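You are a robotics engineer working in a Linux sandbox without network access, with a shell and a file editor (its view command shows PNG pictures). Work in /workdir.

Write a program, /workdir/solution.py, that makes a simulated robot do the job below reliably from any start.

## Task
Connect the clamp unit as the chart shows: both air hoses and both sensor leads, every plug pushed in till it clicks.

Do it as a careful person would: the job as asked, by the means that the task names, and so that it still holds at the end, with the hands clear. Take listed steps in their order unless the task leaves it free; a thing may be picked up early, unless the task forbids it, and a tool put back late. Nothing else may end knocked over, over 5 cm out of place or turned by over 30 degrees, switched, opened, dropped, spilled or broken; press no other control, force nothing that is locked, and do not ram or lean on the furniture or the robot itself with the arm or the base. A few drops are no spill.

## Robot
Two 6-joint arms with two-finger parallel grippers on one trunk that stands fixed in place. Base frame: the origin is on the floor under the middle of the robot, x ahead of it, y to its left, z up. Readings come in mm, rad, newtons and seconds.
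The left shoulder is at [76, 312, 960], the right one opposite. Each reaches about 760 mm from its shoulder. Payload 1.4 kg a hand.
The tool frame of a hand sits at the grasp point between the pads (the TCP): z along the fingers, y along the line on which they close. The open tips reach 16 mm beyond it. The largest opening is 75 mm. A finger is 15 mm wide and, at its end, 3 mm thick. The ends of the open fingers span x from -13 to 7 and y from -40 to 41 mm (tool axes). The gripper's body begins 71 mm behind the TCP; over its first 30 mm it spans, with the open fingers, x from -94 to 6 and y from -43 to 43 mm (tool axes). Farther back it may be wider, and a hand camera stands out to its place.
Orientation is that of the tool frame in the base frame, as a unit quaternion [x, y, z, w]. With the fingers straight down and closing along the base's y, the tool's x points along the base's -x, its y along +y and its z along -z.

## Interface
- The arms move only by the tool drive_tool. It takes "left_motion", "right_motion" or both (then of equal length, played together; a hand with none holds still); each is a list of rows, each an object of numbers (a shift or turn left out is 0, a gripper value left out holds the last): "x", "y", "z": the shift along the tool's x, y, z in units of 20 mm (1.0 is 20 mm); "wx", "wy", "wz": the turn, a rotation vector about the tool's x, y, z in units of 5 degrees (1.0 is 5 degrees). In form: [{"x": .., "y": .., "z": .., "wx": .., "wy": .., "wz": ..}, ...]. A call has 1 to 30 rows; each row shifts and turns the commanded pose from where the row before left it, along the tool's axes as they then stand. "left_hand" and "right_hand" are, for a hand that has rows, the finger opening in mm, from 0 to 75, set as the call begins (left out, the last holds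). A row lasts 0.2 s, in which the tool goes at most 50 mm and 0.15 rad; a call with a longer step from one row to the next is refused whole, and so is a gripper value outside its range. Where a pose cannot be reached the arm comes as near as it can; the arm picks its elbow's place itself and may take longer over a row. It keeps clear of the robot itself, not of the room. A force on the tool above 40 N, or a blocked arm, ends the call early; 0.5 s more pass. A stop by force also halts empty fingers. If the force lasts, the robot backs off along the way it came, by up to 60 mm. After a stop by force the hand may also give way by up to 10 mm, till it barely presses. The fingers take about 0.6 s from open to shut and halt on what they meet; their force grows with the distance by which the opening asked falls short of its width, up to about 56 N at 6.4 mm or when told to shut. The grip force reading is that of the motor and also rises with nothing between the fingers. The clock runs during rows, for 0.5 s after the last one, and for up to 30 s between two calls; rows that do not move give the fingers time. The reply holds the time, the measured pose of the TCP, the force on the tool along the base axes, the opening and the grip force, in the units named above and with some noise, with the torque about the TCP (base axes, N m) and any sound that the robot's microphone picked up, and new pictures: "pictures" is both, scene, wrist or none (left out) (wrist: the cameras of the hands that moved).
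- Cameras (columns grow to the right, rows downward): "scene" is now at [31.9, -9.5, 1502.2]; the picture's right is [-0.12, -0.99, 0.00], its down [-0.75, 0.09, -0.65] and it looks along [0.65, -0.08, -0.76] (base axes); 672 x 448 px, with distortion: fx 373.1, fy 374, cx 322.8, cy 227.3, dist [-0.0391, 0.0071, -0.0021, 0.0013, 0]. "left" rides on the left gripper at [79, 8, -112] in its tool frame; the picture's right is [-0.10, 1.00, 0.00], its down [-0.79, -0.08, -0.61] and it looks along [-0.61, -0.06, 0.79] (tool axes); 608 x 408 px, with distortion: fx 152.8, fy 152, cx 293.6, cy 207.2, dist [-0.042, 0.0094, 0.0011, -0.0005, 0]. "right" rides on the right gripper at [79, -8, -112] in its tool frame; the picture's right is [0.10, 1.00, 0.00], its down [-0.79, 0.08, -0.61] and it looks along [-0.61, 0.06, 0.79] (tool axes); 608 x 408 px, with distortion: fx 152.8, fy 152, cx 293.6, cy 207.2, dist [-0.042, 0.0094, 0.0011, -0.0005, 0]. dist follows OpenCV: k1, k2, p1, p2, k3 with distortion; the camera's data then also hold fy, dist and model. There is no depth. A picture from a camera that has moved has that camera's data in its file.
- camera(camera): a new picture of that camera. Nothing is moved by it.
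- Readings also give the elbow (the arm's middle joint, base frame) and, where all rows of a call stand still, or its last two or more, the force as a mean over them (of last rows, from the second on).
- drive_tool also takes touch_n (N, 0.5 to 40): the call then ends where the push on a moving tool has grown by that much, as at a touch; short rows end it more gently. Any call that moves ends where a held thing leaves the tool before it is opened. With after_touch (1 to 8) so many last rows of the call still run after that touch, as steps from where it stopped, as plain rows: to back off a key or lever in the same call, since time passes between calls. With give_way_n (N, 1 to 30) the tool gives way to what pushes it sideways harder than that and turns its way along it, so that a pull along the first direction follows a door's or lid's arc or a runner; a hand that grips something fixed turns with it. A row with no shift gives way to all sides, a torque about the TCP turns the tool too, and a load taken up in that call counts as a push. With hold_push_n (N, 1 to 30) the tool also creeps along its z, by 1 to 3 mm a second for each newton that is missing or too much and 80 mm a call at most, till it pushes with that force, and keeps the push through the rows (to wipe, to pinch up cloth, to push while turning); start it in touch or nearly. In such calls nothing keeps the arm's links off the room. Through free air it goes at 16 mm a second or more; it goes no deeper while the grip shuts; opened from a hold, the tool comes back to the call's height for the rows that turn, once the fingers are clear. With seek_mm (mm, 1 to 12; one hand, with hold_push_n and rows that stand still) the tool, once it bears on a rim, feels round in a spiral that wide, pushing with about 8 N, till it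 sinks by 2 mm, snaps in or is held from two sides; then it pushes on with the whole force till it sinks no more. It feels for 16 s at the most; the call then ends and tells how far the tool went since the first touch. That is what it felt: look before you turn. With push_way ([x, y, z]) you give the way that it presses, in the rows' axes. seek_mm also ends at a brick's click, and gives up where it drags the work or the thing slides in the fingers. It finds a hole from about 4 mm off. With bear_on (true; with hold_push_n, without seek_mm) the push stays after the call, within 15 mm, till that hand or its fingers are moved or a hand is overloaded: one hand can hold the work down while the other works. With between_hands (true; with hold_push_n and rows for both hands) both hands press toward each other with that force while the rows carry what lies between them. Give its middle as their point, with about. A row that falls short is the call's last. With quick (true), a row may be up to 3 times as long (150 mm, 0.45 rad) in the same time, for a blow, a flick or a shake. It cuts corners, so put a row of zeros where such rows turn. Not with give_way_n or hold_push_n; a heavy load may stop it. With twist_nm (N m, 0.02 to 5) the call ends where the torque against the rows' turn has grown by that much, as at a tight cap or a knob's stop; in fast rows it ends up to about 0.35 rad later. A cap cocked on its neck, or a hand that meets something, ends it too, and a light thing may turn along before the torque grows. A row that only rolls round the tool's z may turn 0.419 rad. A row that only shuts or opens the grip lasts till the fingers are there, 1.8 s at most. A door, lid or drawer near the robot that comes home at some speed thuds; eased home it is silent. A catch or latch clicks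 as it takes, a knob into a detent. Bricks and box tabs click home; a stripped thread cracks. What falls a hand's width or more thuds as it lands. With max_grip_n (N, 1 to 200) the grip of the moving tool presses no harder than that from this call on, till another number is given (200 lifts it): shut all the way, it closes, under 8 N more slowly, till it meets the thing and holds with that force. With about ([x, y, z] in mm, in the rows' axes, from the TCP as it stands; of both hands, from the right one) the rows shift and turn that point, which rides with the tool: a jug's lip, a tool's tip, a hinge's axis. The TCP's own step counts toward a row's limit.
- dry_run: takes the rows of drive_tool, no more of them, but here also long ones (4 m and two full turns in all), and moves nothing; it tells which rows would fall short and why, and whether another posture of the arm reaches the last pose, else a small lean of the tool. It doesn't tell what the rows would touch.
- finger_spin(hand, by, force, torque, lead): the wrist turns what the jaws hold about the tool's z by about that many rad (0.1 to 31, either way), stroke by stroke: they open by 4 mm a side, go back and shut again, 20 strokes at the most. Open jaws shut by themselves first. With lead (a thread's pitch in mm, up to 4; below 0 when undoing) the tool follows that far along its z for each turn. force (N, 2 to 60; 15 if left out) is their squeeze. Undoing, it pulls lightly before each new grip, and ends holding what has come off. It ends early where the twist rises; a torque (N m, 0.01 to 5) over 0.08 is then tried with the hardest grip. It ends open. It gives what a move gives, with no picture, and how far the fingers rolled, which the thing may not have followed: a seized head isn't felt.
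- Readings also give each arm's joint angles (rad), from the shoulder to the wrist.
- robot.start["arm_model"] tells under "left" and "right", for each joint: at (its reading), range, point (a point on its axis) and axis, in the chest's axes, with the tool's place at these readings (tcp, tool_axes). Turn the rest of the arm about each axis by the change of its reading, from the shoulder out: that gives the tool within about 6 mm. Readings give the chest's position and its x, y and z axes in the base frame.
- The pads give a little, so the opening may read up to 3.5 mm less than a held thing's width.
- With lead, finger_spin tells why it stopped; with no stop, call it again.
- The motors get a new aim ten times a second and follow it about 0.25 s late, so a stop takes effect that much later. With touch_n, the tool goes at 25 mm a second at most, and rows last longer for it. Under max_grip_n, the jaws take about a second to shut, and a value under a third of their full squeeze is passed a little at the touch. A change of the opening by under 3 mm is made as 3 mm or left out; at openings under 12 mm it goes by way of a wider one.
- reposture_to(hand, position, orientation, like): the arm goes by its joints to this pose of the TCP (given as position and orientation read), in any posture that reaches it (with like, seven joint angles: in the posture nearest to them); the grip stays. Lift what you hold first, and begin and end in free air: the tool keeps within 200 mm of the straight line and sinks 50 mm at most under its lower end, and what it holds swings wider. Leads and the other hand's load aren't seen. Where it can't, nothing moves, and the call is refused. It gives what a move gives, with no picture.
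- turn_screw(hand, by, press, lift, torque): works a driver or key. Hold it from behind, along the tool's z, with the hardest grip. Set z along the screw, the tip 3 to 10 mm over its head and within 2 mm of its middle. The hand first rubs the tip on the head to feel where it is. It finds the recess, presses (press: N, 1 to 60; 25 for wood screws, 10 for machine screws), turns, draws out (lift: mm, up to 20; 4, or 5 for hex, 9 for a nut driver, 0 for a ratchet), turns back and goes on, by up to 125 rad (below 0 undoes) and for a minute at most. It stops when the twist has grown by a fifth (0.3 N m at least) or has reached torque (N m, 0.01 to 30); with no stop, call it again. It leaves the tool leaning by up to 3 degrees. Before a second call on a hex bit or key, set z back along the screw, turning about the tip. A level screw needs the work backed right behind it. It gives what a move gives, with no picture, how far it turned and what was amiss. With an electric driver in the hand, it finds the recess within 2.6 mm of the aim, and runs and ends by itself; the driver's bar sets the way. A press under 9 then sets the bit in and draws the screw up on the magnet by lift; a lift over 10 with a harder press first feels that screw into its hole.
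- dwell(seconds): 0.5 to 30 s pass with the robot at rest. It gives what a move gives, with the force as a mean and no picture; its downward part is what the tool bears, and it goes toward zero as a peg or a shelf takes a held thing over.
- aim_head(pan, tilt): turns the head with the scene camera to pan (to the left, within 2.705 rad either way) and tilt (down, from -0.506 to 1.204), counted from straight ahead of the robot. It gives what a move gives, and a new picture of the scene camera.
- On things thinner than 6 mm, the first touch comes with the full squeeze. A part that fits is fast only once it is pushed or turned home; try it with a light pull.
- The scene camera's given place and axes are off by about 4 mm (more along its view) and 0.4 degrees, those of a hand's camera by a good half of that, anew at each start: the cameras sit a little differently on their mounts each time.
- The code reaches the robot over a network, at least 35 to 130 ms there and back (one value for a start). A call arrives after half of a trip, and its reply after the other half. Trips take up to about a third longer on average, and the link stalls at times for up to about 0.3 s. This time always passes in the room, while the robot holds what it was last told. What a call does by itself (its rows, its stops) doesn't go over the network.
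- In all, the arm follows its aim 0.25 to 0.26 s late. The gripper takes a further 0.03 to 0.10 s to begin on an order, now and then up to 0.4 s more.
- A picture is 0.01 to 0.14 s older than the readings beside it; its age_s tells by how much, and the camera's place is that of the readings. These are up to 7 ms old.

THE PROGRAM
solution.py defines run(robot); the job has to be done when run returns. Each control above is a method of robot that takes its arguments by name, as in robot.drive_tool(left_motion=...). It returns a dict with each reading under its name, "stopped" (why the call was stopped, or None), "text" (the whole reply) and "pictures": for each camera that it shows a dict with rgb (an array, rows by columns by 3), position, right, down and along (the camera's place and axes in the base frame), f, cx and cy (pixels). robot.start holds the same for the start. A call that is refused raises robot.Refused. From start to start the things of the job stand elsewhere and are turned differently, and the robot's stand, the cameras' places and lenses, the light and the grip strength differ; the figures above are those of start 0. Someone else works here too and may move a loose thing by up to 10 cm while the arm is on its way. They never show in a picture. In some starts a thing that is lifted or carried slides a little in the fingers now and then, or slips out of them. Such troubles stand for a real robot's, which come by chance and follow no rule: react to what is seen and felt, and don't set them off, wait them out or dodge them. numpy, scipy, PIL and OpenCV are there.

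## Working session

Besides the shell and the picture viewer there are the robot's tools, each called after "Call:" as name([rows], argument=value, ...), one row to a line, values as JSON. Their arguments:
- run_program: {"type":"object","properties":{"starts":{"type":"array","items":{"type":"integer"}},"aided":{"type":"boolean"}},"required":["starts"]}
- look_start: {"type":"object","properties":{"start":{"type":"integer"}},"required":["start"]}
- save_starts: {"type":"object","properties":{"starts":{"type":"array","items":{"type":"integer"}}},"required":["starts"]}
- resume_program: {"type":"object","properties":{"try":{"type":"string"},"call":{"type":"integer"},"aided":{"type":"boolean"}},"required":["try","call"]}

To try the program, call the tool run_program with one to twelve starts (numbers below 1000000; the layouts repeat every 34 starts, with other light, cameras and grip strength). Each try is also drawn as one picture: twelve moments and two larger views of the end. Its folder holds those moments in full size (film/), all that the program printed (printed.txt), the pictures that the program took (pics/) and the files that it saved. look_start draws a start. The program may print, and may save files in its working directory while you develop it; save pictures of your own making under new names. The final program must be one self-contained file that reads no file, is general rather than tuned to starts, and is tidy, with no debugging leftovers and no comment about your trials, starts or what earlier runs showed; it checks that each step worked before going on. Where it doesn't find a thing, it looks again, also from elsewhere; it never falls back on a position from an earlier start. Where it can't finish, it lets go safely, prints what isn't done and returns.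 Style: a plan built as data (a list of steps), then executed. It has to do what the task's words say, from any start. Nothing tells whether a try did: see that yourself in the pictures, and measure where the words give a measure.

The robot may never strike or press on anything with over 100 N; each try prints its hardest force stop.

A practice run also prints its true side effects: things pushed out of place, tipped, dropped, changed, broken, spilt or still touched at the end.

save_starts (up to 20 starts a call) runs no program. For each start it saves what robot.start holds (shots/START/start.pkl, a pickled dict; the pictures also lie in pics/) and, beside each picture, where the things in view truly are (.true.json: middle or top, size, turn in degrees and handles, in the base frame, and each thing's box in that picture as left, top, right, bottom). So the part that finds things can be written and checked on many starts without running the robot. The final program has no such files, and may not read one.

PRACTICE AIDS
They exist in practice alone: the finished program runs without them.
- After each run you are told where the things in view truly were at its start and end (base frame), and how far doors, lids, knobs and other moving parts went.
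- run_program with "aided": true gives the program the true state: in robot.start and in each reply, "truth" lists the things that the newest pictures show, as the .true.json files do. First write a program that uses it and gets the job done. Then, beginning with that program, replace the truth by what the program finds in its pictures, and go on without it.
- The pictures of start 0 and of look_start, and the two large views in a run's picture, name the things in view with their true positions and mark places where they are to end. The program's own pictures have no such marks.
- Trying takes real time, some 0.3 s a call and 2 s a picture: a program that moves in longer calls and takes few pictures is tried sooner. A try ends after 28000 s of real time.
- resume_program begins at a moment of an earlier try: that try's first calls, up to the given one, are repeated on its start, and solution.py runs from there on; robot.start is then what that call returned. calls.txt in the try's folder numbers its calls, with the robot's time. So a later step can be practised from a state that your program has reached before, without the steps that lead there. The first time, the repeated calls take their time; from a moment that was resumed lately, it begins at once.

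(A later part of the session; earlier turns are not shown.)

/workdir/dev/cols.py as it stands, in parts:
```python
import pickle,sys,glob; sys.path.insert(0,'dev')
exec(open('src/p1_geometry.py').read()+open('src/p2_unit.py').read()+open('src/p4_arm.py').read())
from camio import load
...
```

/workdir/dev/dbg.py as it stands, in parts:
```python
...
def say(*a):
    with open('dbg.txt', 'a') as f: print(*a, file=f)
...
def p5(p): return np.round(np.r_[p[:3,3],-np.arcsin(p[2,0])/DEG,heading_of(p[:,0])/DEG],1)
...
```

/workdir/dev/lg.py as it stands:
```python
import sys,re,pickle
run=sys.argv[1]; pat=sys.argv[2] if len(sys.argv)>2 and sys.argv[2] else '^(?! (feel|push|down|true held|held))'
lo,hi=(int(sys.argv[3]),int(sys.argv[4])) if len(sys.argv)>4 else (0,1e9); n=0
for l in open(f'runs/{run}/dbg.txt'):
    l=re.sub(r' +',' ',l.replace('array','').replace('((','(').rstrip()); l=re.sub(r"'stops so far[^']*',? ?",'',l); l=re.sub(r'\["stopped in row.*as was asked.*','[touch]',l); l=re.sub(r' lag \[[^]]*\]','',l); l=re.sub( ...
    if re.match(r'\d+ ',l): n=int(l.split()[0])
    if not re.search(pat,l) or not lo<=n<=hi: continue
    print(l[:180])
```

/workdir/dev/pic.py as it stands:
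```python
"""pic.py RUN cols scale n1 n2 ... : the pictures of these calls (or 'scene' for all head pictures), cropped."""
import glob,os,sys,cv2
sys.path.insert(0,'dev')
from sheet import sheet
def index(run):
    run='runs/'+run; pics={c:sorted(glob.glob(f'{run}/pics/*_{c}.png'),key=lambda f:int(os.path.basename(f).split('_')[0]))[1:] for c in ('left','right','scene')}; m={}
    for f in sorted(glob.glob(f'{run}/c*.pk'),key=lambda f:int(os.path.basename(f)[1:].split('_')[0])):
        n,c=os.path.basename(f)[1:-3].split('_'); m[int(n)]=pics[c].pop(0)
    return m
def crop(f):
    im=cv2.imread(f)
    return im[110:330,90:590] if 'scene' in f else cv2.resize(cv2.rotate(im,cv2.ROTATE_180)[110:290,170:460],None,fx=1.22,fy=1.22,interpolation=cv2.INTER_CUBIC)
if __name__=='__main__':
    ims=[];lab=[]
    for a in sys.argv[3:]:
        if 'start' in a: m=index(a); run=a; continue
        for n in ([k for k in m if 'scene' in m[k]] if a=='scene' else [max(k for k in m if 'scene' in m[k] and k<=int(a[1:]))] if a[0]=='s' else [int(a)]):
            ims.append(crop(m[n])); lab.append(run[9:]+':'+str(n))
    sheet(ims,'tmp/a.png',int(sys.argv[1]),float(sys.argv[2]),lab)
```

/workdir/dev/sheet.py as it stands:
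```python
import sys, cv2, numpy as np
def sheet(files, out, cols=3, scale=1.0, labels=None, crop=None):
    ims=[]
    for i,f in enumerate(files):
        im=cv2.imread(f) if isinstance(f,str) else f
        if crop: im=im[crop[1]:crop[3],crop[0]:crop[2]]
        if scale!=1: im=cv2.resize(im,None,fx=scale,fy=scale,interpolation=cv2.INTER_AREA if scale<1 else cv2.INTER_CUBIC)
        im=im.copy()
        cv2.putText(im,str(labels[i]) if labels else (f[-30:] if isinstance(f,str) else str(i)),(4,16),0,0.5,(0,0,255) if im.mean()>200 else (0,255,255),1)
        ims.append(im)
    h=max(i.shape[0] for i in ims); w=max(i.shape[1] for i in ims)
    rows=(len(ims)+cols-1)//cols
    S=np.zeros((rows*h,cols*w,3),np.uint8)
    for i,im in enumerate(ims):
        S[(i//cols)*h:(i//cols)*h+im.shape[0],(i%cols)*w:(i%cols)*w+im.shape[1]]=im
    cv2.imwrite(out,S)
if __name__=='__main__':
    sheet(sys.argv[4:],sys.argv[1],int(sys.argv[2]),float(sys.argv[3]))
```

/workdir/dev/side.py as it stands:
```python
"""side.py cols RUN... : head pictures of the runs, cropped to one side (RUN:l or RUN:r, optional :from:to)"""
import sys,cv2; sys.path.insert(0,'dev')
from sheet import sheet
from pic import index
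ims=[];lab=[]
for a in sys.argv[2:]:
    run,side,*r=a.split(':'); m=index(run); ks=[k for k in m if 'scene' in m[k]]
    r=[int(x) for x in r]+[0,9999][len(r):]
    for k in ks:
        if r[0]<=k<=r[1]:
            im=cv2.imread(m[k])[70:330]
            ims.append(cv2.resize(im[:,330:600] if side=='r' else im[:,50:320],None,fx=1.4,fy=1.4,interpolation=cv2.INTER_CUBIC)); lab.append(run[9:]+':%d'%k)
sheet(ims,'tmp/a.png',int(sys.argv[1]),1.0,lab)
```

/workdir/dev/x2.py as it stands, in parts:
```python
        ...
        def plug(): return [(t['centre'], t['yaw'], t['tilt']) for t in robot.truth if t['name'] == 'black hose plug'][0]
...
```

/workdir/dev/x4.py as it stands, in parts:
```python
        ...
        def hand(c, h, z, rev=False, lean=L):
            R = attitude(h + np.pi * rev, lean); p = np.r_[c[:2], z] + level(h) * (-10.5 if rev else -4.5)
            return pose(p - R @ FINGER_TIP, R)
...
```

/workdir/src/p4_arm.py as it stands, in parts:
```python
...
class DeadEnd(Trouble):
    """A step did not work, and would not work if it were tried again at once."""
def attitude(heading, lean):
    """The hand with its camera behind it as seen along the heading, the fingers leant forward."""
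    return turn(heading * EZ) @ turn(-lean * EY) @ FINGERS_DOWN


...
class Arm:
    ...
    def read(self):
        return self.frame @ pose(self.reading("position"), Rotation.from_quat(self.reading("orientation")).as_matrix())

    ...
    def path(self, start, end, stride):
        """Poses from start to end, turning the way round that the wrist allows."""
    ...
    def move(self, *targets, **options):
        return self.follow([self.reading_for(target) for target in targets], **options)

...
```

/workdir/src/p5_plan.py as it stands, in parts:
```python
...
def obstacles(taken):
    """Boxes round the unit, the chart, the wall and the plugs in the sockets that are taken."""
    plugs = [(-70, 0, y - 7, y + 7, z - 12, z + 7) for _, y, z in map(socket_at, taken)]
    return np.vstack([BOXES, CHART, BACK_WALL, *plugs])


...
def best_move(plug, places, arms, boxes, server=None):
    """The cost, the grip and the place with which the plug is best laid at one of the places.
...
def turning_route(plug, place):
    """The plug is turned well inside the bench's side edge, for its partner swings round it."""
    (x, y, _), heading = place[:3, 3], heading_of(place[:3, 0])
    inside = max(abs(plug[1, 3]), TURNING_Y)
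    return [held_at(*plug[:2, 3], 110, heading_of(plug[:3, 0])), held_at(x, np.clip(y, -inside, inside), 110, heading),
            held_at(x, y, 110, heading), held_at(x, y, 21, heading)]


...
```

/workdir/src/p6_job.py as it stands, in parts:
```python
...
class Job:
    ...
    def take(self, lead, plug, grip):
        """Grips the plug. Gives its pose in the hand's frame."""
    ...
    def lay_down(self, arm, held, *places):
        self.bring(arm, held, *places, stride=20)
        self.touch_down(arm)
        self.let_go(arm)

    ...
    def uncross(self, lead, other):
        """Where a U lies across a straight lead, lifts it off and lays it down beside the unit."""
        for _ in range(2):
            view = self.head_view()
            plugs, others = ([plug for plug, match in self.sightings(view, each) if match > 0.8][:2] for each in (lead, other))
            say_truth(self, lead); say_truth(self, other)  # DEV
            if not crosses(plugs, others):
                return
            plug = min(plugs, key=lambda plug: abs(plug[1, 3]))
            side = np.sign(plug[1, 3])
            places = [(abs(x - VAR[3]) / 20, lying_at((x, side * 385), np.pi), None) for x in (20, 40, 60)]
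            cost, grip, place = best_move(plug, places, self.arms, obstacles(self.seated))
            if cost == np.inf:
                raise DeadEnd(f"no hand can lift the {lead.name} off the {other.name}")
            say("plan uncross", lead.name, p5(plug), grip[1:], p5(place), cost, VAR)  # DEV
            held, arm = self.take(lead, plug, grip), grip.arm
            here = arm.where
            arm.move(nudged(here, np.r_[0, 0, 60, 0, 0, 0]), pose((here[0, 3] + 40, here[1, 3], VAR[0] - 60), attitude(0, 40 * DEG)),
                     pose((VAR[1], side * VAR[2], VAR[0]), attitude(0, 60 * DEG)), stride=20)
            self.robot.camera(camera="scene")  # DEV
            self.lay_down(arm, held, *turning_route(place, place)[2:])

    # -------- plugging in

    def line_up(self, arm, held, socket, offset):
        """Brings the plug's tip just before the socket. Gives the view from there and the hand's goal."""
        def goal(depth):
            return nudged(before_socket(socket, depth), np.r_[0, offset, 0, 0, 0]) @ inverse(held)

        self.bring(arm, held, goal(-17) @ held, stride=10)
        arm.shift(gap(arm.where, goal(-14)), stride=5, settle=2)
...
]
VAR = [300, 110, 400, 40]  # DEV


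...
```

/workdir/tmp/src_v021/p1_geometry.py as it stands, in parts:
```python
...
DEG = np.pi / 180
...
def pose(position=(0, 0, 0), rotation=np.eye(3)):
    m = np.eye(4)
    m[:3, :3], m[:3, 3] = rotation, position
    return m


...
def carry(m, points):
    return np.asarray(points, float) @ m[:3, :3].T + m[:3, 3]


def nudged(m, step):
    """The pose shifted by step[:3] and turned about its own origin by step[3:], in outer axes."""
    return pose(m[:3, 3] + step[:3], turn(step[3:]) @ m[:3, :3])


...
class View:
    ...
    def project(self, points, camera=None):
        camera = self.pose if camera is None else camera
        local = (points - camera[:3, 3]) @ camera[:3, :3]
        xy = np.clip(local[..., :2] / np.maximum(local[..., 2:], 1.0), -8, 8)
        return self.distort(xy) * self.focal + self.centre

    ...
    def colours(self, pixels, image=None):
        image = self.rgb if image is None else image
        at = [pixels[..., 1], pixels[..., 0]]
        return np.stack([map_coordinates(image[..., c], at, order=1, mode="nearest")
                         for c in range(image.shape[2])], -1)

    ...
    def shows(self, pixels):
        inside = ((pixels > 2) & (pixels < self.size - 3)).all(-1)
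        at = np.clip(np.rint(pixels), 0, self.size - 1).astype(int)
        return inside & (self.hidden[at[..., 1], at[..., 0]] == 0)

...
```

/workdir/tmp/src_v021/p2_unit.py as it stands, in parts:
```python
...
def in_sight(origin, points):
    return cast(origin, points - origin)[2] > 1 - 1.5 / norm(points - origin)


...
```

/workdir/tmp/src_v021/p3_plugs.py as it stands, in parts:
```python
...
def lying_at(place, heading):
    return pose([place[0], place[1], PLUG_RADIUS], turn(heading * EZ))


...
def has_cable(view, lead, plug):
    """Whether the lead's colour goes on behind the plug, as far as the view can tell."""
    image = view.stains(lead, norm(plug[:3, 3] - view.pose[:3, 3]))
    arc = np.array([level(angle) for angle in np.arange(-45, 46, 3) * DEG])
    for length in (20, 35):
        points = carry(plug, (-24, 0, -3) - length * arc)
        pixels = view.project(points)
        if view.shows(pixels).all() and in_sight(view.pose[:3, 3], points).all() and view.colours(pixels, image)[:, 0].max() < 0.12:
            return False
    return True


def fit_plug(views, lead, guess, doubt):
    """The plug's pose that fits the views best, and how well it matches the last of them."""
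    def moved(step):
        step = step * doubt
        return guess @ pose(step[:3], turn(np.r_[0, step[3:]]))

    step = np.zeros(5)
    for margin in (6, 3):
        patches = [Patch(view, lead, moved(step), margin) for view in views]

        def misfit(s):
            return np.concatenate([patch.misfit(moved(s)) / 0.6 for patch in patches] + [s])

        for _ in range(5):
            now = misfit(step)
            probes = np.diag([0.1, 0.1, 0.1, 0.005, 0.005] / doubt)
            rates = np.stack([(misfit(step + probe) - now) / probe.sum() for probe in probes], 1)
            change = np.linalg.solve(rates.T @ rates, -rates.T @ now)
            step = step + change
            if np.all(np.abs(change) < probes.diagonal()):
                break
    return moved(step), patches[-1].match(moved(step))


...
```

View /workdir/tmp/a.png

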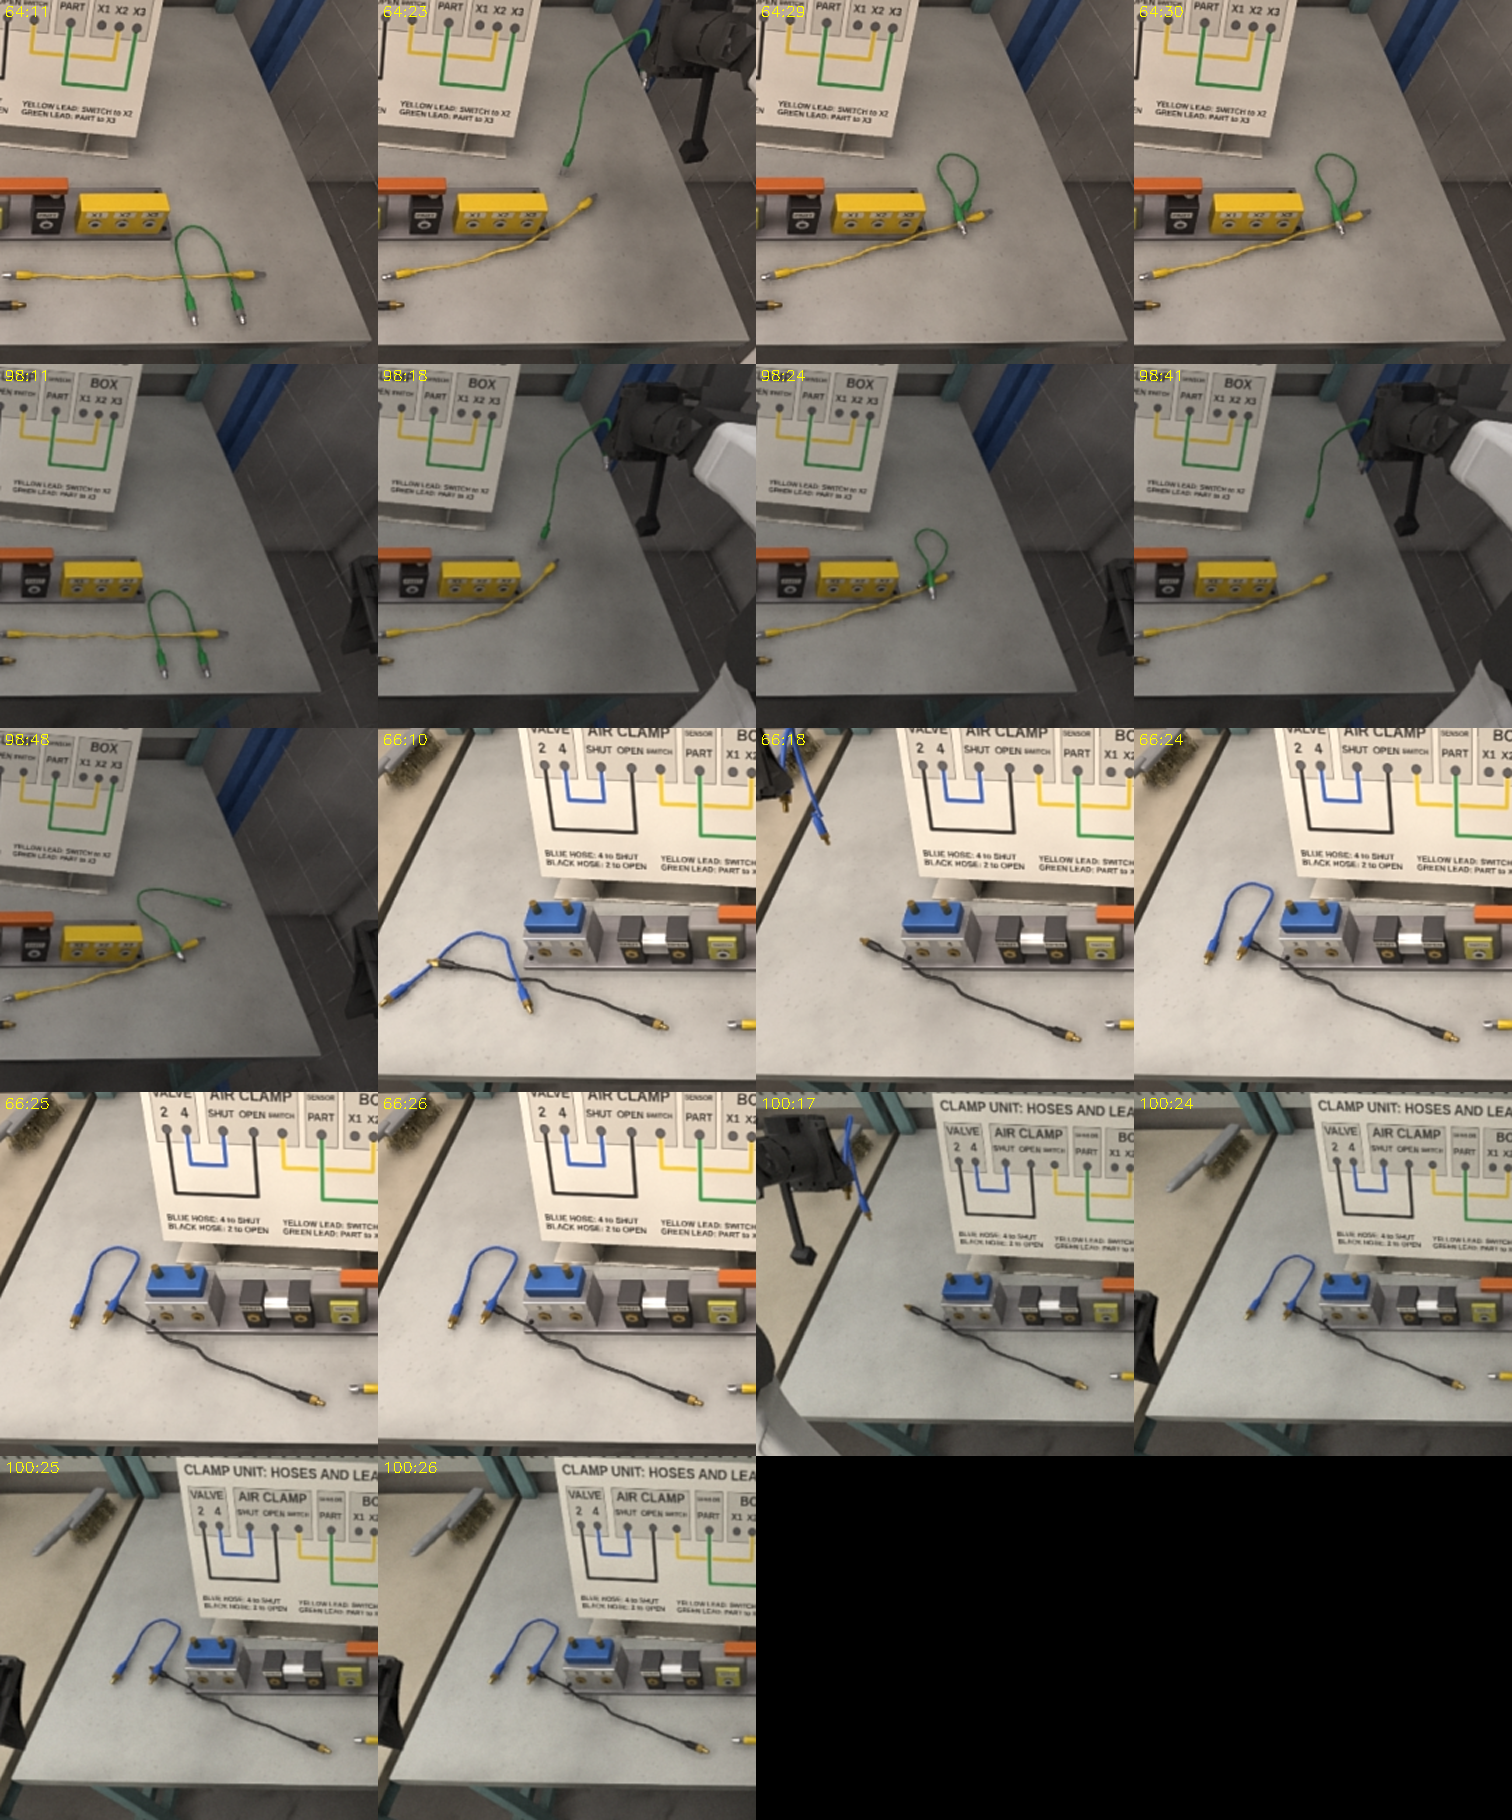

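```bash
cd /workdir; python3 - <<'E'
def sub(f,a,b,n=1):
    s=open(f).read(); assert s.count(a)>=1,(f,a); open(f,'w').write(s.replace(a,b) if n==0 else s.replace(a,b,n))
P3,P4,P5,P6='src/p3_plugs.py','src/p4_arm.py','src/p5_plan.py','src/p6_job.py'
s=open(P3).read()
i=s.index('    for length in (20, 35):'); j=s.index('def fit_plug')
s=s[:i]+'''    gaps = 0
    for length in (20, 35, 50):  # another lead may lie across it at one of these
        points = carry(plug, (-24, 0, -3) - length * arc)
        pixels = view.project(points)
        if view.shows(pixels).all() and in_sight(view.pose[:3, 3], points).all():
            gaps += view.colours(pixels, image)[:, 0].max() < 0.12
    return gaps < 2


'''+s[j:]
open(P3,'w').write(s)
s=open(P6).read()
i=s.index('            plug = min(plugs, key=lambda plug: abs(plug[1, 3]))'); j=s.index('    # -------- plugging in')
s=s[:i]+'''            plug = max(plugs, key=lambda plug: abs(plug[1, 3]))
            side = np.sign(plug[1, 3])
            places = [(abs(x - 40) / 20, lying_at((x, side * 475), np.pi), None) for x in (0, 20, 40)]
            cost, grip, place = best_move(plug, places, self.arms, obstacles(self.seated))
            if cost == np.inf:
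                raise DeadEnd(f"no hand can lift the {lead.name} off the {other.name}")
            say("plan uncross", lead.name, p5(plug), grip[1:], p5(place), cost)  # DEV
            held, arm = self.take(lead, plug, grip), grip.arm
            arm.move(*lifting_route(arm.where, side)[:2], stride=20)  # DEV
            self.robot.camera(camera="scene")  # DEV
            arm.move(*lifting_route(arm.where, side)[2:], stride=20)
            self.robot.camera(camera="scene")  # DEV
            self.lay_down(arm, held, *turning_route(place, place)[2:])

'''+s[j:]
s=s.replace('VAR = [300, 110, 400, 40]  # DEV\n','')
open(P6,'w').write(s)
open(P5,'a').write('''

def lifting_route(hand, side):
    """The hand's poses that draw a U out past the other lead's end, lift it clear and trail it beside the unit."""
    x, y = hand[0, 3], side * min(abs(hand[1, 3]) + 90, 570)
    return [pose((x, y, 45), hand[:3, :3])] + [pose(place, attitude(0, lean * DEG)) for place, lean in (
        ((x, y, 330), 45), ((30, side * 420, 310), 55), ((120, side * 430, 220), 60))]
''')
E
./mk.sh dev/x_uncross.py
```

```text
(no output)
```

Call:
run_program(starts=[64,66,98,132], aided=true)

```text
start 64: the program ran to its end; ended at 66 s after 27 calls; force stops 0; side effects: none; picture: runs/023_start64/film.png
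truly, at the start (base frame, mm): blue air hose middle [635.0, 456.0, 744.0]; blue hose plug middle [546.0, 508.0, 747.0], turned -99.0 degrees; blue hose plug middle [534.0, 433.0, 747.0], turned -99.0 degrees; black air hose middle [338.0, 169.0, 744.0]; black hose plug middle [333.0, 358.0, 747.0], turned 1.0 degrees; black hose plug middle [342.0, -21.0, 747.0], turned 1.0 degrees; yellow sensor lead middle [393.0, -230.0, 744.0]; yellow sensor plug middle [395.0, -40.0, 747.0], turned -1.0 degrees; yellow sensor plug middle [393.0, -419.0, 748.0], turned -4.0 degrees; green sensor lead middle [432.0, -349.0, 744.0]; green sensor plug middle [335.0, -311.0, 747.0], turned -89.0 degrees; green sensor plug middle [336.0, -387.0, 747.0], turned -90.0 degrees
truly, at the end (base frame, mm): blue air hose middle [635.0, 456.0, 744.0]; blue hose plug middle [546.0, 508.0, 747.0], turned -99.0 degrees; blue hose plug middle [534.0, 433.0, 747.0], turned -99.0 degrees; black air hose middle [338.0, 169.0, 744.0]; black hose plug middle [333.0, 358.0, 747.0], turned 1.0 degrees; black hose plug middle [342.0, -21.0, 747.0], turned 1.0 degrees; yellow sensor lead middle [428.0, -448.0, 745.0]; yellow sensor plug middle [392.0, -295.0, 747.0], turned 40.0 degrees; yellow sensor plug middle [312.0, -511.0, 747.0], turned 75.0 degrees; green sensor lead middle [615.0, -442.0, 745.0]; green sensor plug middle [578.0, -333.0, 747.0], turned -137.0 degrees; green sensor plug middle [495.0, -455.0, 749.0], turned -100.0 degrees
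Not done: black hose to OPEN, black hose to 2, yellow lead to SWITCH, yellow lead to X2, blue hose to 4, blue hose to SHUT, green lead to X3, green lead to PART

start 66: the program ran to its end; ended at 66 s after 28 calls; force stops 0; side effects: none; picture: runs/023_start66/film.png
truly, at the start (base frame, mm): blue air hose middle [490.0, 485.0, 745.0]; blue hose plug middle [412.0, 595.0, 747.0], turned -129.0 degrees; blue hose plug middle [406.0, 377.0, 748.0], turned -58.0 degrees; black air hose middle [428.0, 348.0, 744.0]; black hose plug middle [469.0, 533.0, 749.0], turned -3.0 degrees; black hose plug middle [368.0, 169.0, 747.0], turned -21.0 degrees; yellow sensor lead middle [363.0, -167.0, 744.0]; yellow sensor plug middle [365.0, 23.0, 747.0], turned -1.0 degrees; yellow sensor plug middle [362.0, -356.0, 747.0], turned -1.0 degrees; green sensor lead middle [599.0, -329.0, 744.0]; green sensor plug middle [495.0, -324.0, 747.0], turned -71.0 degrees; green sensor plug middle [519.0, -396.0, 747.0], turned -71.0 degrees; connection chart middle [696.0, 163.0, 903.0], turned -93.0 degrees
truly, at the end (base frame, mm): blue air hose middle [593.0, 517.0, 745.0]; blue hose plug middle [500.0, 547.0, 755.0], turned -92.0 degrees; blue hose plug middle [496.0, 496.0, 747.0], turned -101.0 degrees; black air hose middle [427.0, 349.0, 744.0]; black hose plug middle [472.0, 533.0, 747.0], turned -12.0 degrees; black hose plug middle [369.0, 169.0, 747.0], turned -20.0 degrees; yellow sensor lead middle [363.0, -167.0, 744.0]; yellow sensor plug middle [365.0, 23.0, 747.0], turned -1.0 degrees; yellow sensor plug middle [362.0, -356.0, 747.0], turned -1.0 degrees; green sensor lead middle [599.0, -329.0, 744.0]; green sensor plug middle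 [495.0, -324.0, 747.0], turned -71.0 degrees; green sensor plug middle [519.0, -396.0, 747.0], turned -71.0 degrees
Not done: black hose to OPEN, black hose to 2, yellow lead to SWITCH, yellow lead to X2, blue hose to 4, blue hose to SHUT, green lead to X3, green lead to PART

start 98: the program ran to its end; ended at 64 s after 27 calls; force stops 0; side effects: cu yellow a on the floor; cu yellow b on the floor; picture: runs/023_start98/film.png
truly, at the start (base frame, mm): blue air hose middle [636.0, 456.0, 744.0]; blue hose plug middle [546.0, 508.0, 747.0], turned -99.0 degrees; blue hose plug middle [534.0, 433.0, 747.0], turned -99.0 degrees; black air hose middle [338.0, 168.0, 744.0]; black hose plug middle [334.0, 358.0, 747.0], turned 1.0 degrees; black hose plug middle [342.0, -21.0, 747.0], turned 1.0 degrees; yellow sensor lead middle [392.0, -230.0, 744.0]; yellow sensor plug middle [395.0, -41.0, 747.0], turned -1.0 degrees; yellow sensor plug middle [392.0, -419.0, 748.0], turned -4.0 degrees; green sensor lead middle [432.0, -349.0, 744.0]; green sensor plug middle [335.0, -311.0, 747.0], turned -89.0 degrees; green sensor plug middle [336.0, -387.0, 747.0], turned -90.0 degrees
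truly, at the end (base frame, mm): blue air hose middle [636.0, 456.0, 744.0]; blue hose plug middle [546.0, 508.0, 747.0], turned -99.0 degrees; blue hose plug middle [534.0, 433.0, 747.0], turned -99.0 degrees; black air hose middle [338.0, 168.0, 744.0]; black hose plug middle [334.0, 358.0, 747.0], turned 1.0 degrees; black hose plug middle [342.0, -21.0, 747.0], turned 1.0 degrees; yellow sensor lead middle [293.0, -309.0, 6.0]; yellow sensor plug middle [154.0, -433.0, 7.0], turned -53.0 degrees; yellow sensor plug middle [366.0, -147.0, 7.0], turned 176.0 degrees; green sensor lead middle [614.0, -432.0, 745.0]; green sensor plug middle [561.0, -332.0, 747.0], turned -129.0 degrees; green sensor plug middle [499.0, -453.0, 749.0], turned -98.0 degrees
Not done: black hose to OPEN, black hose to 2, yellow lead to SWITCH, yellow lead to X2, blue hose to 4, blue hose to SHUT, green lead to X3, green lead to PART

start 132: the program ran to its end; ended at 66 s after 29 calls; force stops 0; side effects: none; picture: runs/023_start132/film.png
truly, at the start (base frame, mm): blue air hose middle [635.0, 456.0, 744.0]; blue hose plug middle [546.0, 508.0, 747.0], turned -99.0 degrees; blue hose plug middle [534.0, 433.0, 747.0], turned -99.0 degrees; black air hose middle [338.0, 169.0, 744.0]; black hose plug middle [333.0, 358.0, 747.0], turned 1.0 degrees; black hose plug middle [342.0, -21.0, 747.0], turned 1.0 degrees; yellow sensor lead middle [393.0, -230.0, 744.0]; yellow sensor plug middle [395.0, -40.0, 747.0], turned -1.0 degrees; yellow sensor plug middle [393.0, -419.0, 748.0], turned -4.0 degrees; green sensor lead middle [432.0, -349.0, 744.0]; green sensor plug middle [335.0, -311.0, 747.0], turned -89.0 degrees; green sensor plug middle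 [336.0, -387.0, 747.0], turned -90.0 degrees
truly, at the end (base frame, mm): blue air hose middle [635.0, 456.0, 744.0]; blue hose plug middle [546.0, 508.0, 747.0], turned -99.0 degrees; blue hose plug middle [534.0, 433.0, 747.0], turned -99.0 degrees; black air hose middle [338.0, 169.0, 744.0]; black hose plug middle [333.0, 358.0, 747.0], turned 1.0 degrees; black hose plug middle [342.0, -21.0, 747.0], turned 1.0 degrees; yellow sensor lead middle [406.0, -423.0, 745.0]; yellow sensor plug middle [403.0, -277.0, 747.0], turned 151.0 degrees; yellow sensor plug middle [530.0, -425.0, 749.0], turned 131.0 degrees; green sensor lead middle [612.0, -440.0, 748.0]; green sensor plug middle [569.0, -333.0, 747.0], turned -134.0 degrees; green sensor plug middle [498.0, -451.0, 753.0], turned -103.0 degrees
Not done: black hose to OPEN, black hose to 2, yellow lead to SWITCH, yellow lead to X2, blue hose to 4, blue hose to SHUT, green lead to X3, green lead to PART
```

```bash
cd /workdir; export OMP_NUM_THREADS=1 OPENBLAS_NUM_THREADS=1; python3 dev/side.py 4 023_start64:r:9:26 023_start98:r:9:26 023_start66:l:9:26;  python3 dev/lg.py 023_start64 'plan|TROUBLE|between' | cut -c1-220; python3 - <<'E'
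import sys,cv2; sys.path.insert(0,'/workdir/dev')
from sheet import sheet
from pic import index
m=index('023_start64'); k=[k for k in m if 'right' in m[k]]; print(k)
m2=index('022_start64'); k2=[k for k in m2 if 'right' in m2[k]]; print(k2)
c=lambda f:cv2.resize(cv2.rotate(cv2.imread(f),cv2.ROTATE_180)[130:260,230:400],None,fx=3,fy=3,interpolation=cv2.INTER_CUBIC)
sheet([c(m[k[-3]]),c(m[k[-2]]),c(m2[k2[2]])],'/workdir/tmp/b.png',3)
E
```

```text
plan uncross green lead [-123.2 -407.8 7.2 0.5 -178.8] (True, 0.24434609527920614, 0.0) [40. -475. 7.2 -0. 180.] 0.0
 between [-123.3 -406.8 7.1 -0.5 -179.4] 0.94 miss [-3.2 0.8 -0.1 0.4 0. 0.7]
[7, 8, 12, 15, 16]
[7, 8, 12, 16, 20, 21]
```

View /workdir/tmp/a.png

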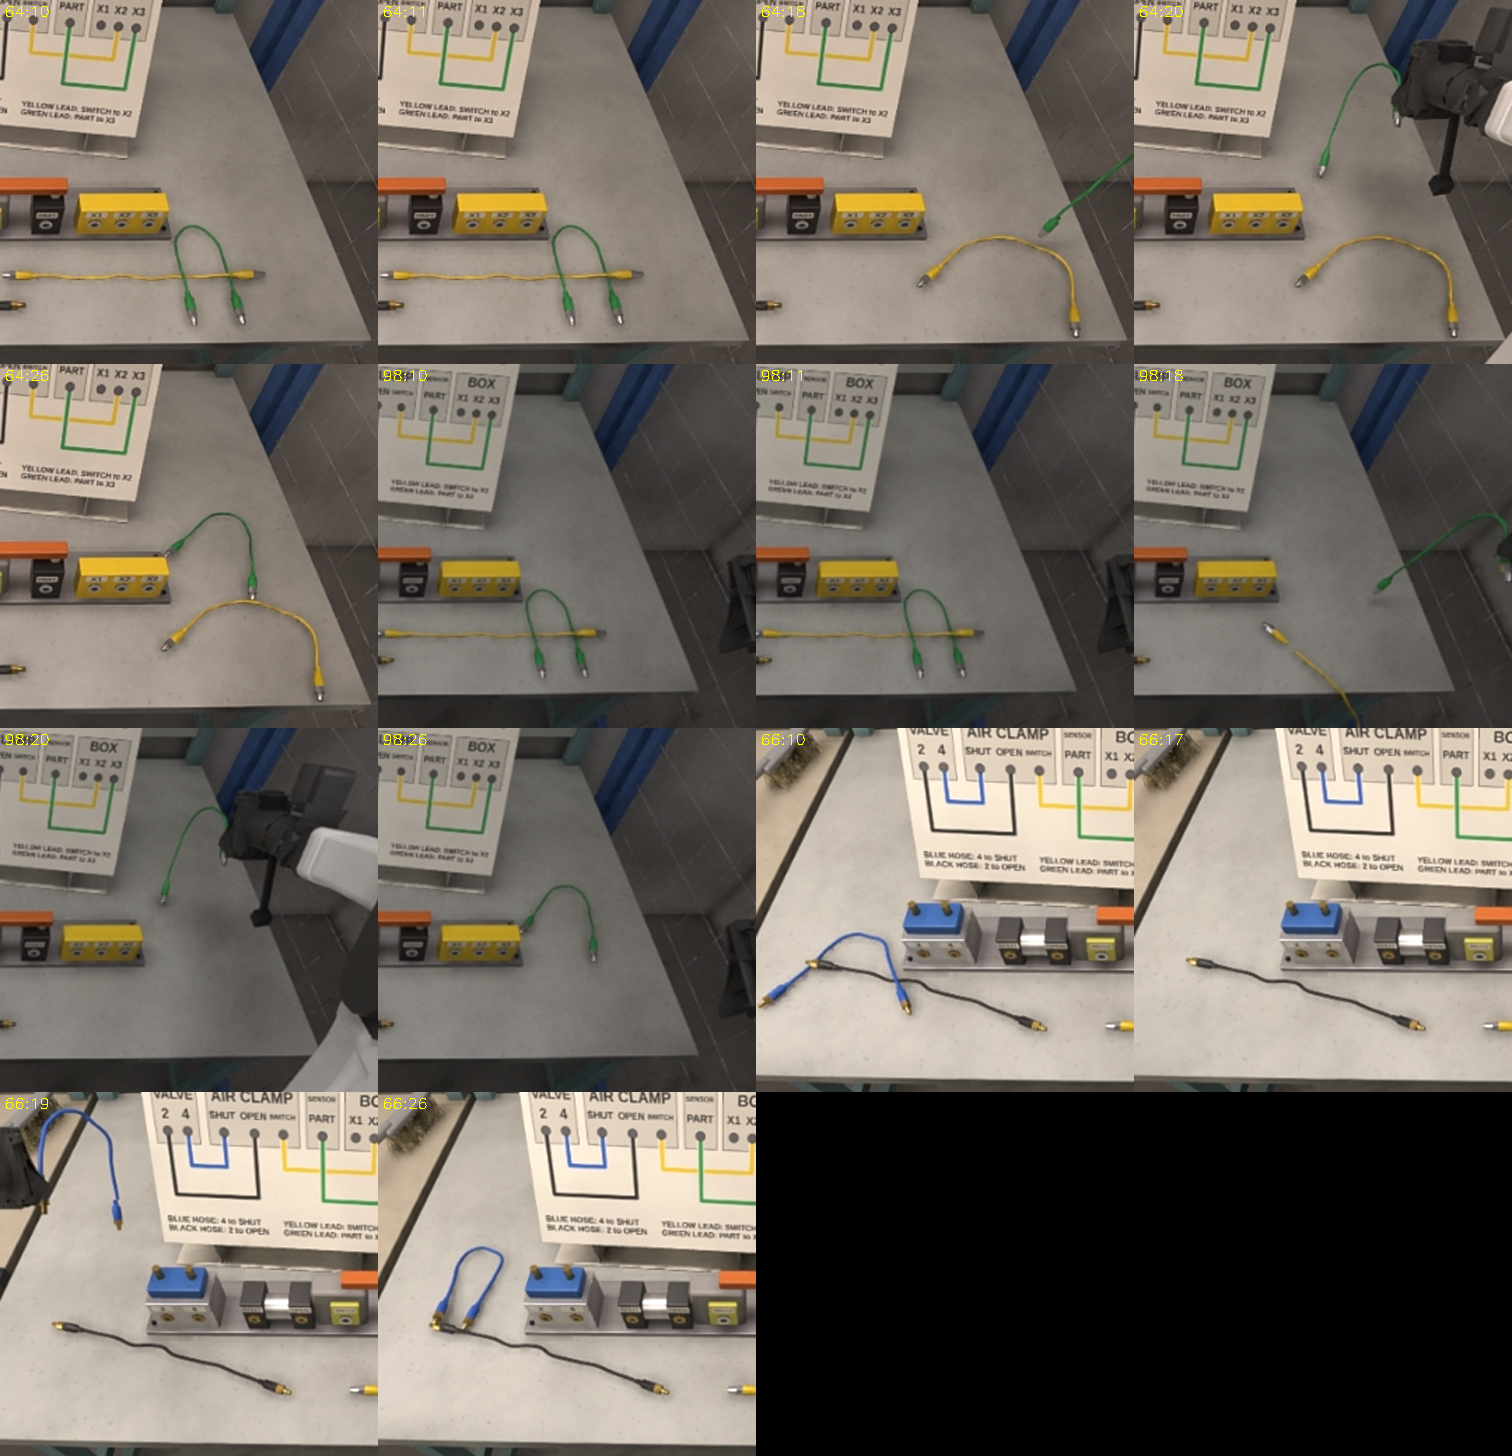

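View /workdir/tmp/b.png

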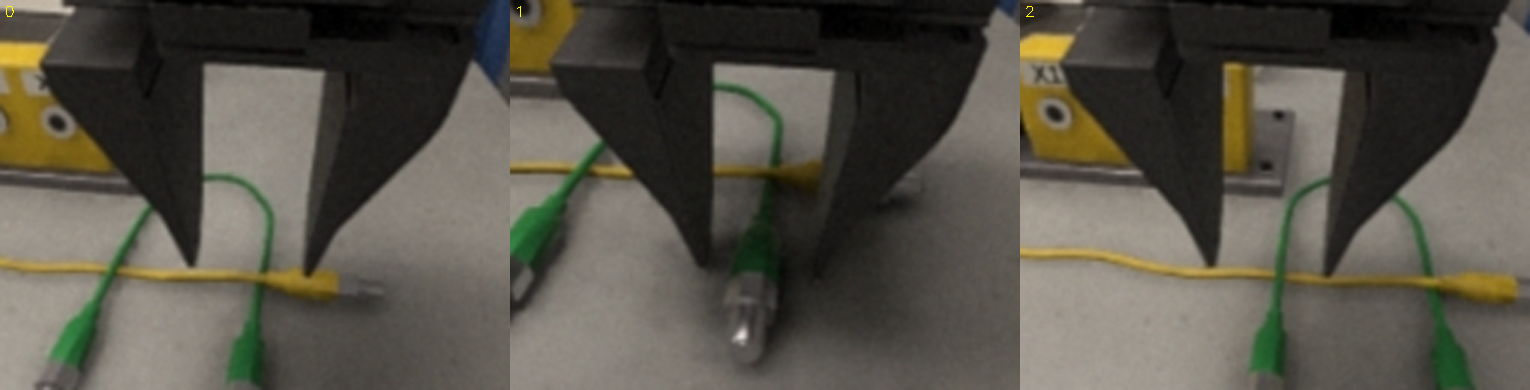

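```bash
cd /workdir; python3 - <<'E'
P3,P4,P5,P6='src/p3_plugs.py','src/p4_arm.py','src/p5_plan.py','src/p6_job.py'
s=open(P6).read()
i=s.index('            plug = max(plugs, key=lambda plug: abs(plug[1, 3]))'); j=s.index('    # -------- plugging in')
s=s[:i]+'''            plug = min(plugs, key=lambda plug: abs(plug[1, 3]))
            side = np.sign(plug[1, 3])
            behind = max(20, max(others, key=lambda end: side * end[1, 3])[0, 3] + 125)
            places = [(less / 10, lying_at((behind - less, side * 380), np.pi), None) for less in (0, 20, 40, 60)]
            cost, grip, place = best_move(plug, places, self.arms, obstacles(self.seated))
            if cost == np.inf:
                raise DeadEnd(f"no hand can lift the {lead.name} off the {other.name}")
            say("plan uncross", lead.name, p5(plug), grip[1:], p5(place), cost)  # DEV
            held, arm = self.take(lead, plug, grip), grip.arm
            R = lifting_route(arm.where, place)  # DEV
            arm.move(*R[:3], stride=20)  # DEV
            self.robot.camera(camera="scene")  # DEV
            arm.move(*R[3:], stride=20)
            self.robot.camera(camera="scene")  # DEV
            self.lay_down(arm, held, *turning_route(place, place)[2:])

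'''+s[j:]
open(P6,'w').write(s)
s=open(P5).read()
s=s[:s.index('def lifting_route')]+'''def lifting_route(hand, place):
    """The hand's poses that lift a U clear by its inner plug, and trail the other plug to beside the place."""
    (x, y, _), (x1, y1, _) = hand[:3, 3], place[:3, 3]
    out = np.sign(y1)
    return [nudged(hand, np.r_[0, 0, 60, 0, 0, 0])] + [pose(point, attitude(0, lean * DEG)) for point, lean in (
        ((x + 30, y, 200), 35), ((x + 80, y + 30 * out, 330), 50),
        ((x1 - 10, y1 + 110 * out, 310), 55), ((x1 + 80, y1 + 80 * out, 220), 62))]
'''
open(P5,'w').write(s)
E
./mk.sh dev/x_uncross.py
```

```text
(no output)
```

Call:
run_program(starts=[64,66,98,132], aided=true)

```text
start 64: the program ran to its end; ended at 71 s after 33 calls; force stops 0; side effects: none; picture: runs/024_start64/film.png
truly, at the start (base frame, mm): blue air hose middle [635.0, 456.0, 744.0]; blue hose plug middle [546.0, 508.0, 747.0], turned -99.0 degrees; blue hose plug middle [534.0, 433.0, 747.0], turned -99.0 degrees; black air hose middle [338.0, 169.0, 744.0]; black hose plug middle [333.0, 358.0, 747.0], turned 1.0 degrees; black hose plug middle [342.0, -21.0, 747.0], turned 1.0 degrees; yellow sensor lead middle [393.0, -230.0, 744.0]; yellow sensor plug middle [395.0, -40.0, 747.0], turned -1.0 degrees; yellow sensor plug middle [393.0, -419.0, 748.0], turned -4.0 degrees; green sensor lead middle [432.0, -349.0, 744.0]; green sensor plug middle [335.0, -311.0, 747.0], turned -89.0 degrees; green sensor plug middle [336.0, -387.0, 747.0], turned -90.0 degrees
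truly, at the end (base frame, mm): blue air hose middle [635.0, 456.0, 744.0]; blue hose plug middle [546.0, 508.0, 747.0], turned -99.0 degrees; blue hose plug middle [534.0, 433.0, 747.0], turned -99.0 degrees; black air hose middle [338.0, 169.0, 744.0]; black hose plug middle [333.0, 358.0, 747.0], turned 1.0 degrees; black hose plug middle [342.0, -21.0, 747.0], turned 1.0 degrees; yellow sensor lead middle [447.0, -228.0, 749.0]; yellow sensor plug middle [391.0, -47.0, 747.0], turned 15.0 degrees; yellow sensor plug middle [508.0, -407.0, 747.0], turned -161.0 degrees; green sensor lead middle [645.0, -401.0, 746.0]; green sensor plug middle [516.0, -357.0, 756.0], turned -85.0 degrees; green sensor plug middle [656.0, -541.0, 747.0], turned -11.0 degrees
Not done: black hose to OPEN, black hose to 2, yellow lead to SWITCH, yellow lead to X2, blue hose to 4, blue hose to SHUT, green lead to X3, green lead to PART

start 66: the program ran to its end; ended at 66 s after 28 calls; force stops 0; side effects: none; picture: runs/024_start66/film.png
truly, at the start (base frame, mm): blue air hose middle [490.0, 485.0, 745.0]; blue hose plug middle [412.0, 595.0, 747.0], turned -129.0 degrees; blue hose plug middle [406.0, 377.0, 748.0], turned -58.0 degrees; black air hose middle [428.0, 348.0, 744.0]; black hose plug middle [469.0, 533.0, 749.0], turned -3.0 degrees; black hose plug middle [368.0, 169.0, 747.0], turned -21.0 degrees; yellow sensor lead middle [363.0, -167.0, 744.0]; yellow sensor plug middle [365.0, 23.0, 747.0], turned -1.0 degrees; yellow sensor plug middle [362.0, -356.0, 747.0], turned -1.0 degrees; green sensor lead middle [599.0, -329.0, 744.0]; green sensor plug middle [495.0, -324.0, 747.0], turned -71.0 degrees; green sensor plug middle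 [519.0, -396.0, 747.0], turned -71.0 degrees; connection chart middle [696.0, 163.0, 903.0], turned -93.0 degrees
truly, at the end (base frame, mm): blue air hose middle [694.0, 481.0, 744.0]; blue hose plug middle [616.0, 554.0, 747.0], turned -114.0 degrees; blue hose plug middle [587.0, 448.0, 747.0], turned -95.0 degrees; black air hose middle [423.0, 291.0, 749.0]; black hose plug middle [514.0, 457.0, 749.0], turned -49.0 degrees; black hose plug middle [349.0, 117.0, 747.0], turned -20.0 degrees; yellow sensor lead middle [363.0, -167.0, 744.0]; yellow sensor plug middle [365.0, 23.0, 747.0], turned -1.0 degrees; yellow sensor plug middle [362.0, -356.0, 747.0], turned -1.0 degrees; green sensor lead middle [599.0, -329.0, 744.0]; green sensor plug middle [495.0, -324.0, 747.0], turned -71.0 degrees; green sensor plug middle [519.0, -396.0, 747.0], turned -71.0 degrees
Not done: black hose to OPEN, black hose to 2, yellow lead to SWITCH, yellow lead to X2, blue hose to 4, blue hose to SHUT, green lead to X3, green lead to PART

start 98: the program ran to its end; ended at 65 s after 29 calls; force stops 0; side effects: none; picture: runs/024_start98/film.png
truly, at the start (base frame, mm): blue air hose middle [636.0, 456.0, 744.0]; blue hose plug middle [546.0, 508.0, 747.0], turned -99.0 degrees; blue hose plug middle [534.0, 433.0, 747.0], turned -99.0 degrees; black air hose middle [338.0, 168.0, 744.0]; black hose plug middle [334.0, 358.0, 747.0], turned 1.0 degrees; black hose plug middle [342.0, -21.0, 747.0], turned 1.0 degrees; yellow sensor lead middle [392.0, -230.0, 744.0]; yellow sensor plug middle [395.0, -41.0, 747.0], turned -1.0 degrees; yellow sensor plug middle [392.0, -419.0, 748.0], turned -4.0 degrees; green sensor lead middle [432.0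, -349.0, 744.0]; green sensor plug middle [335.0, -311.0, 747.0], turned -89.0 degrees; green sensor plug middle [336.0, -387.0, 747.0], turned -90.0 degrees
truly, at the end (base frame, mm): blue air hose middle [636.0, 456.0, 744.0]; blue hose plug middle [546.0, 508.0, 747.0], turned -99.0 degrees; blue hose plug middle [534.0, 433.0, 747.0], turned -99.0 degrees; black air hose middle [338.0, 168.0, 744.0]; black hose plug middle [334.0, 358.0, 747.0], turned 1.0 degrees; black hose plug middle [342.0, -21.0, 747.0], turned 1.0 degrees; yellow sensor lead middle [423.0, -225.0, 744.0]; yellow sensor plug middle [395.0, -40.0, 747.0], turned -1.0 degrees; yellow sensor plug middle [504.0, -393.0, 747.0], turned 37.0 degrees; green sensor lead middle [644.0, -364.0, 746.0]; green sensor plug middle [513.0, -354.0, 750.0], turned -69.0 degrees; green sensor plug middle [664.0, -496.0, 747.0], turned -12.0 degrees
Not done: black hose to OPEN, black hose to 2, yellow lead to SWITCH, yellow lead to X2, blue hose to 4, blue hose to SHUT, green lead to X3, green lead to PART

start 132: the program ran to its end; ended at 63 s after 27 calls; force stops 0; side effects: none; picture: runs/024_start132/film.png
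truly, at the start (base frame, mm): blue air hose middle [635.0, 456.0, 744.0]; blue hose plug middle [546.0, 508.0, 747.0], turned -99.0 degrees; blue hose plug middle [534.0, 433.0, 747.0], turned -99.0 degrees; black air hose middle [338.0, 169.0, 744.0]; black hose plug middle [333.0, 358.0, 747.0], turned 1.0 degrees; black hose plug middle [342.0, -21.0, 747.0], turned 1.0 degrees; yellow sensor lead middle [393.0, -230.0, 744.0]; yellow sensor plug middle [395.0, -40.0, 747.0], turned -1.0 degrees; yellow sensor plug middle [393.0, -419.0, 748.0], turned -4.0 degrees; green sensor lead middle [432.0, -349.0, 744.0]; green sensor plug middle [335.0, -311.0, 747.0], turned -89.0 degrees; green sensor plug middle [336.0, -387.0, 747.0], turned -90.0 degrees
truly, at the end (base frame, mm): blue air hose middle [635.0, 456.0, 744.0]; blue hose plug middle [546.0, 508.0, 747.0], turned -99.0 degrees; blue hose plug middle [534.0, 433.0, 747.0], turned -99.0 degrees; black air hose middle [338.0, 169.0, 744.0]; black hose plug middle [333.0, 358.0, 747.0], turned 1.0 degrees; black hose plug middle [342.0, -21.0, 747.0], turned 1.0 degrees; yellow sensor lead middle [432.0, -226.0, 744.0]; yellow sensor plug middle [395.0, -41.0, 747.0], turned 5.0 degrees; yellow sensor plug middle [499.0, -402.0, 747.0], turned 27.0 degrees; green sensor lead middle [646.0, -356.0, 746.0]; green sensor plug middle [510.0, -353.0, 749.0], turned -68.0 degrees; green sensor plug middle [689.0, -487.0, 747.0], turned 0.0 degrees
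Not done: black hose to OPEN, black hose to 2, yellow lead to SWITCH, yellow lead to X2, blue hose to 4, blue hose to SHUT, green lead to X3, green lead to PART
```

```bash
cd /workdir; export OMP_NUM_THREADS=1 OPENBLAS_NUM_THREADS=1; python3 dev/side.py 4 024_start64:r:14 024_start98:r:14 024_start132:r:14 024_start66:l:14;  for s in 64 66; do python3 dev/lg.py 024_start$s 'plan|TROUBLE|between' | cut -c1-220; done
```

```text
plan uncross green lead [-123.8 -331.7 7.2 0.9 -178.6] (True, 0.24434609527920614, 0.0) [54.8 -380. 7.2 -0. 180.] 0.0
 between [-123.9 -330.8 7.2 -0.1 -179.5] 0.96 miss [-5. 0.7 -0. 0.2 0. 0.9]
 between [-124.5 -331. 7.2 -0.2 -179.3] 0.95 miss [2. -1.5 -0. 0.3 0.1 0.6]
plan uncross blue hose [-54.1 310.2 7.2 1.1 -148.3] (True, 0.4886921905584123, 0.0) [130.2 380. 7.2 -0. 180.] 1.4
 between [-52.3 310.3 7.2 0.3 -149.] 0.9 miss [0.8 -0.7 0. -0.3 -0.4 -0.4]
```

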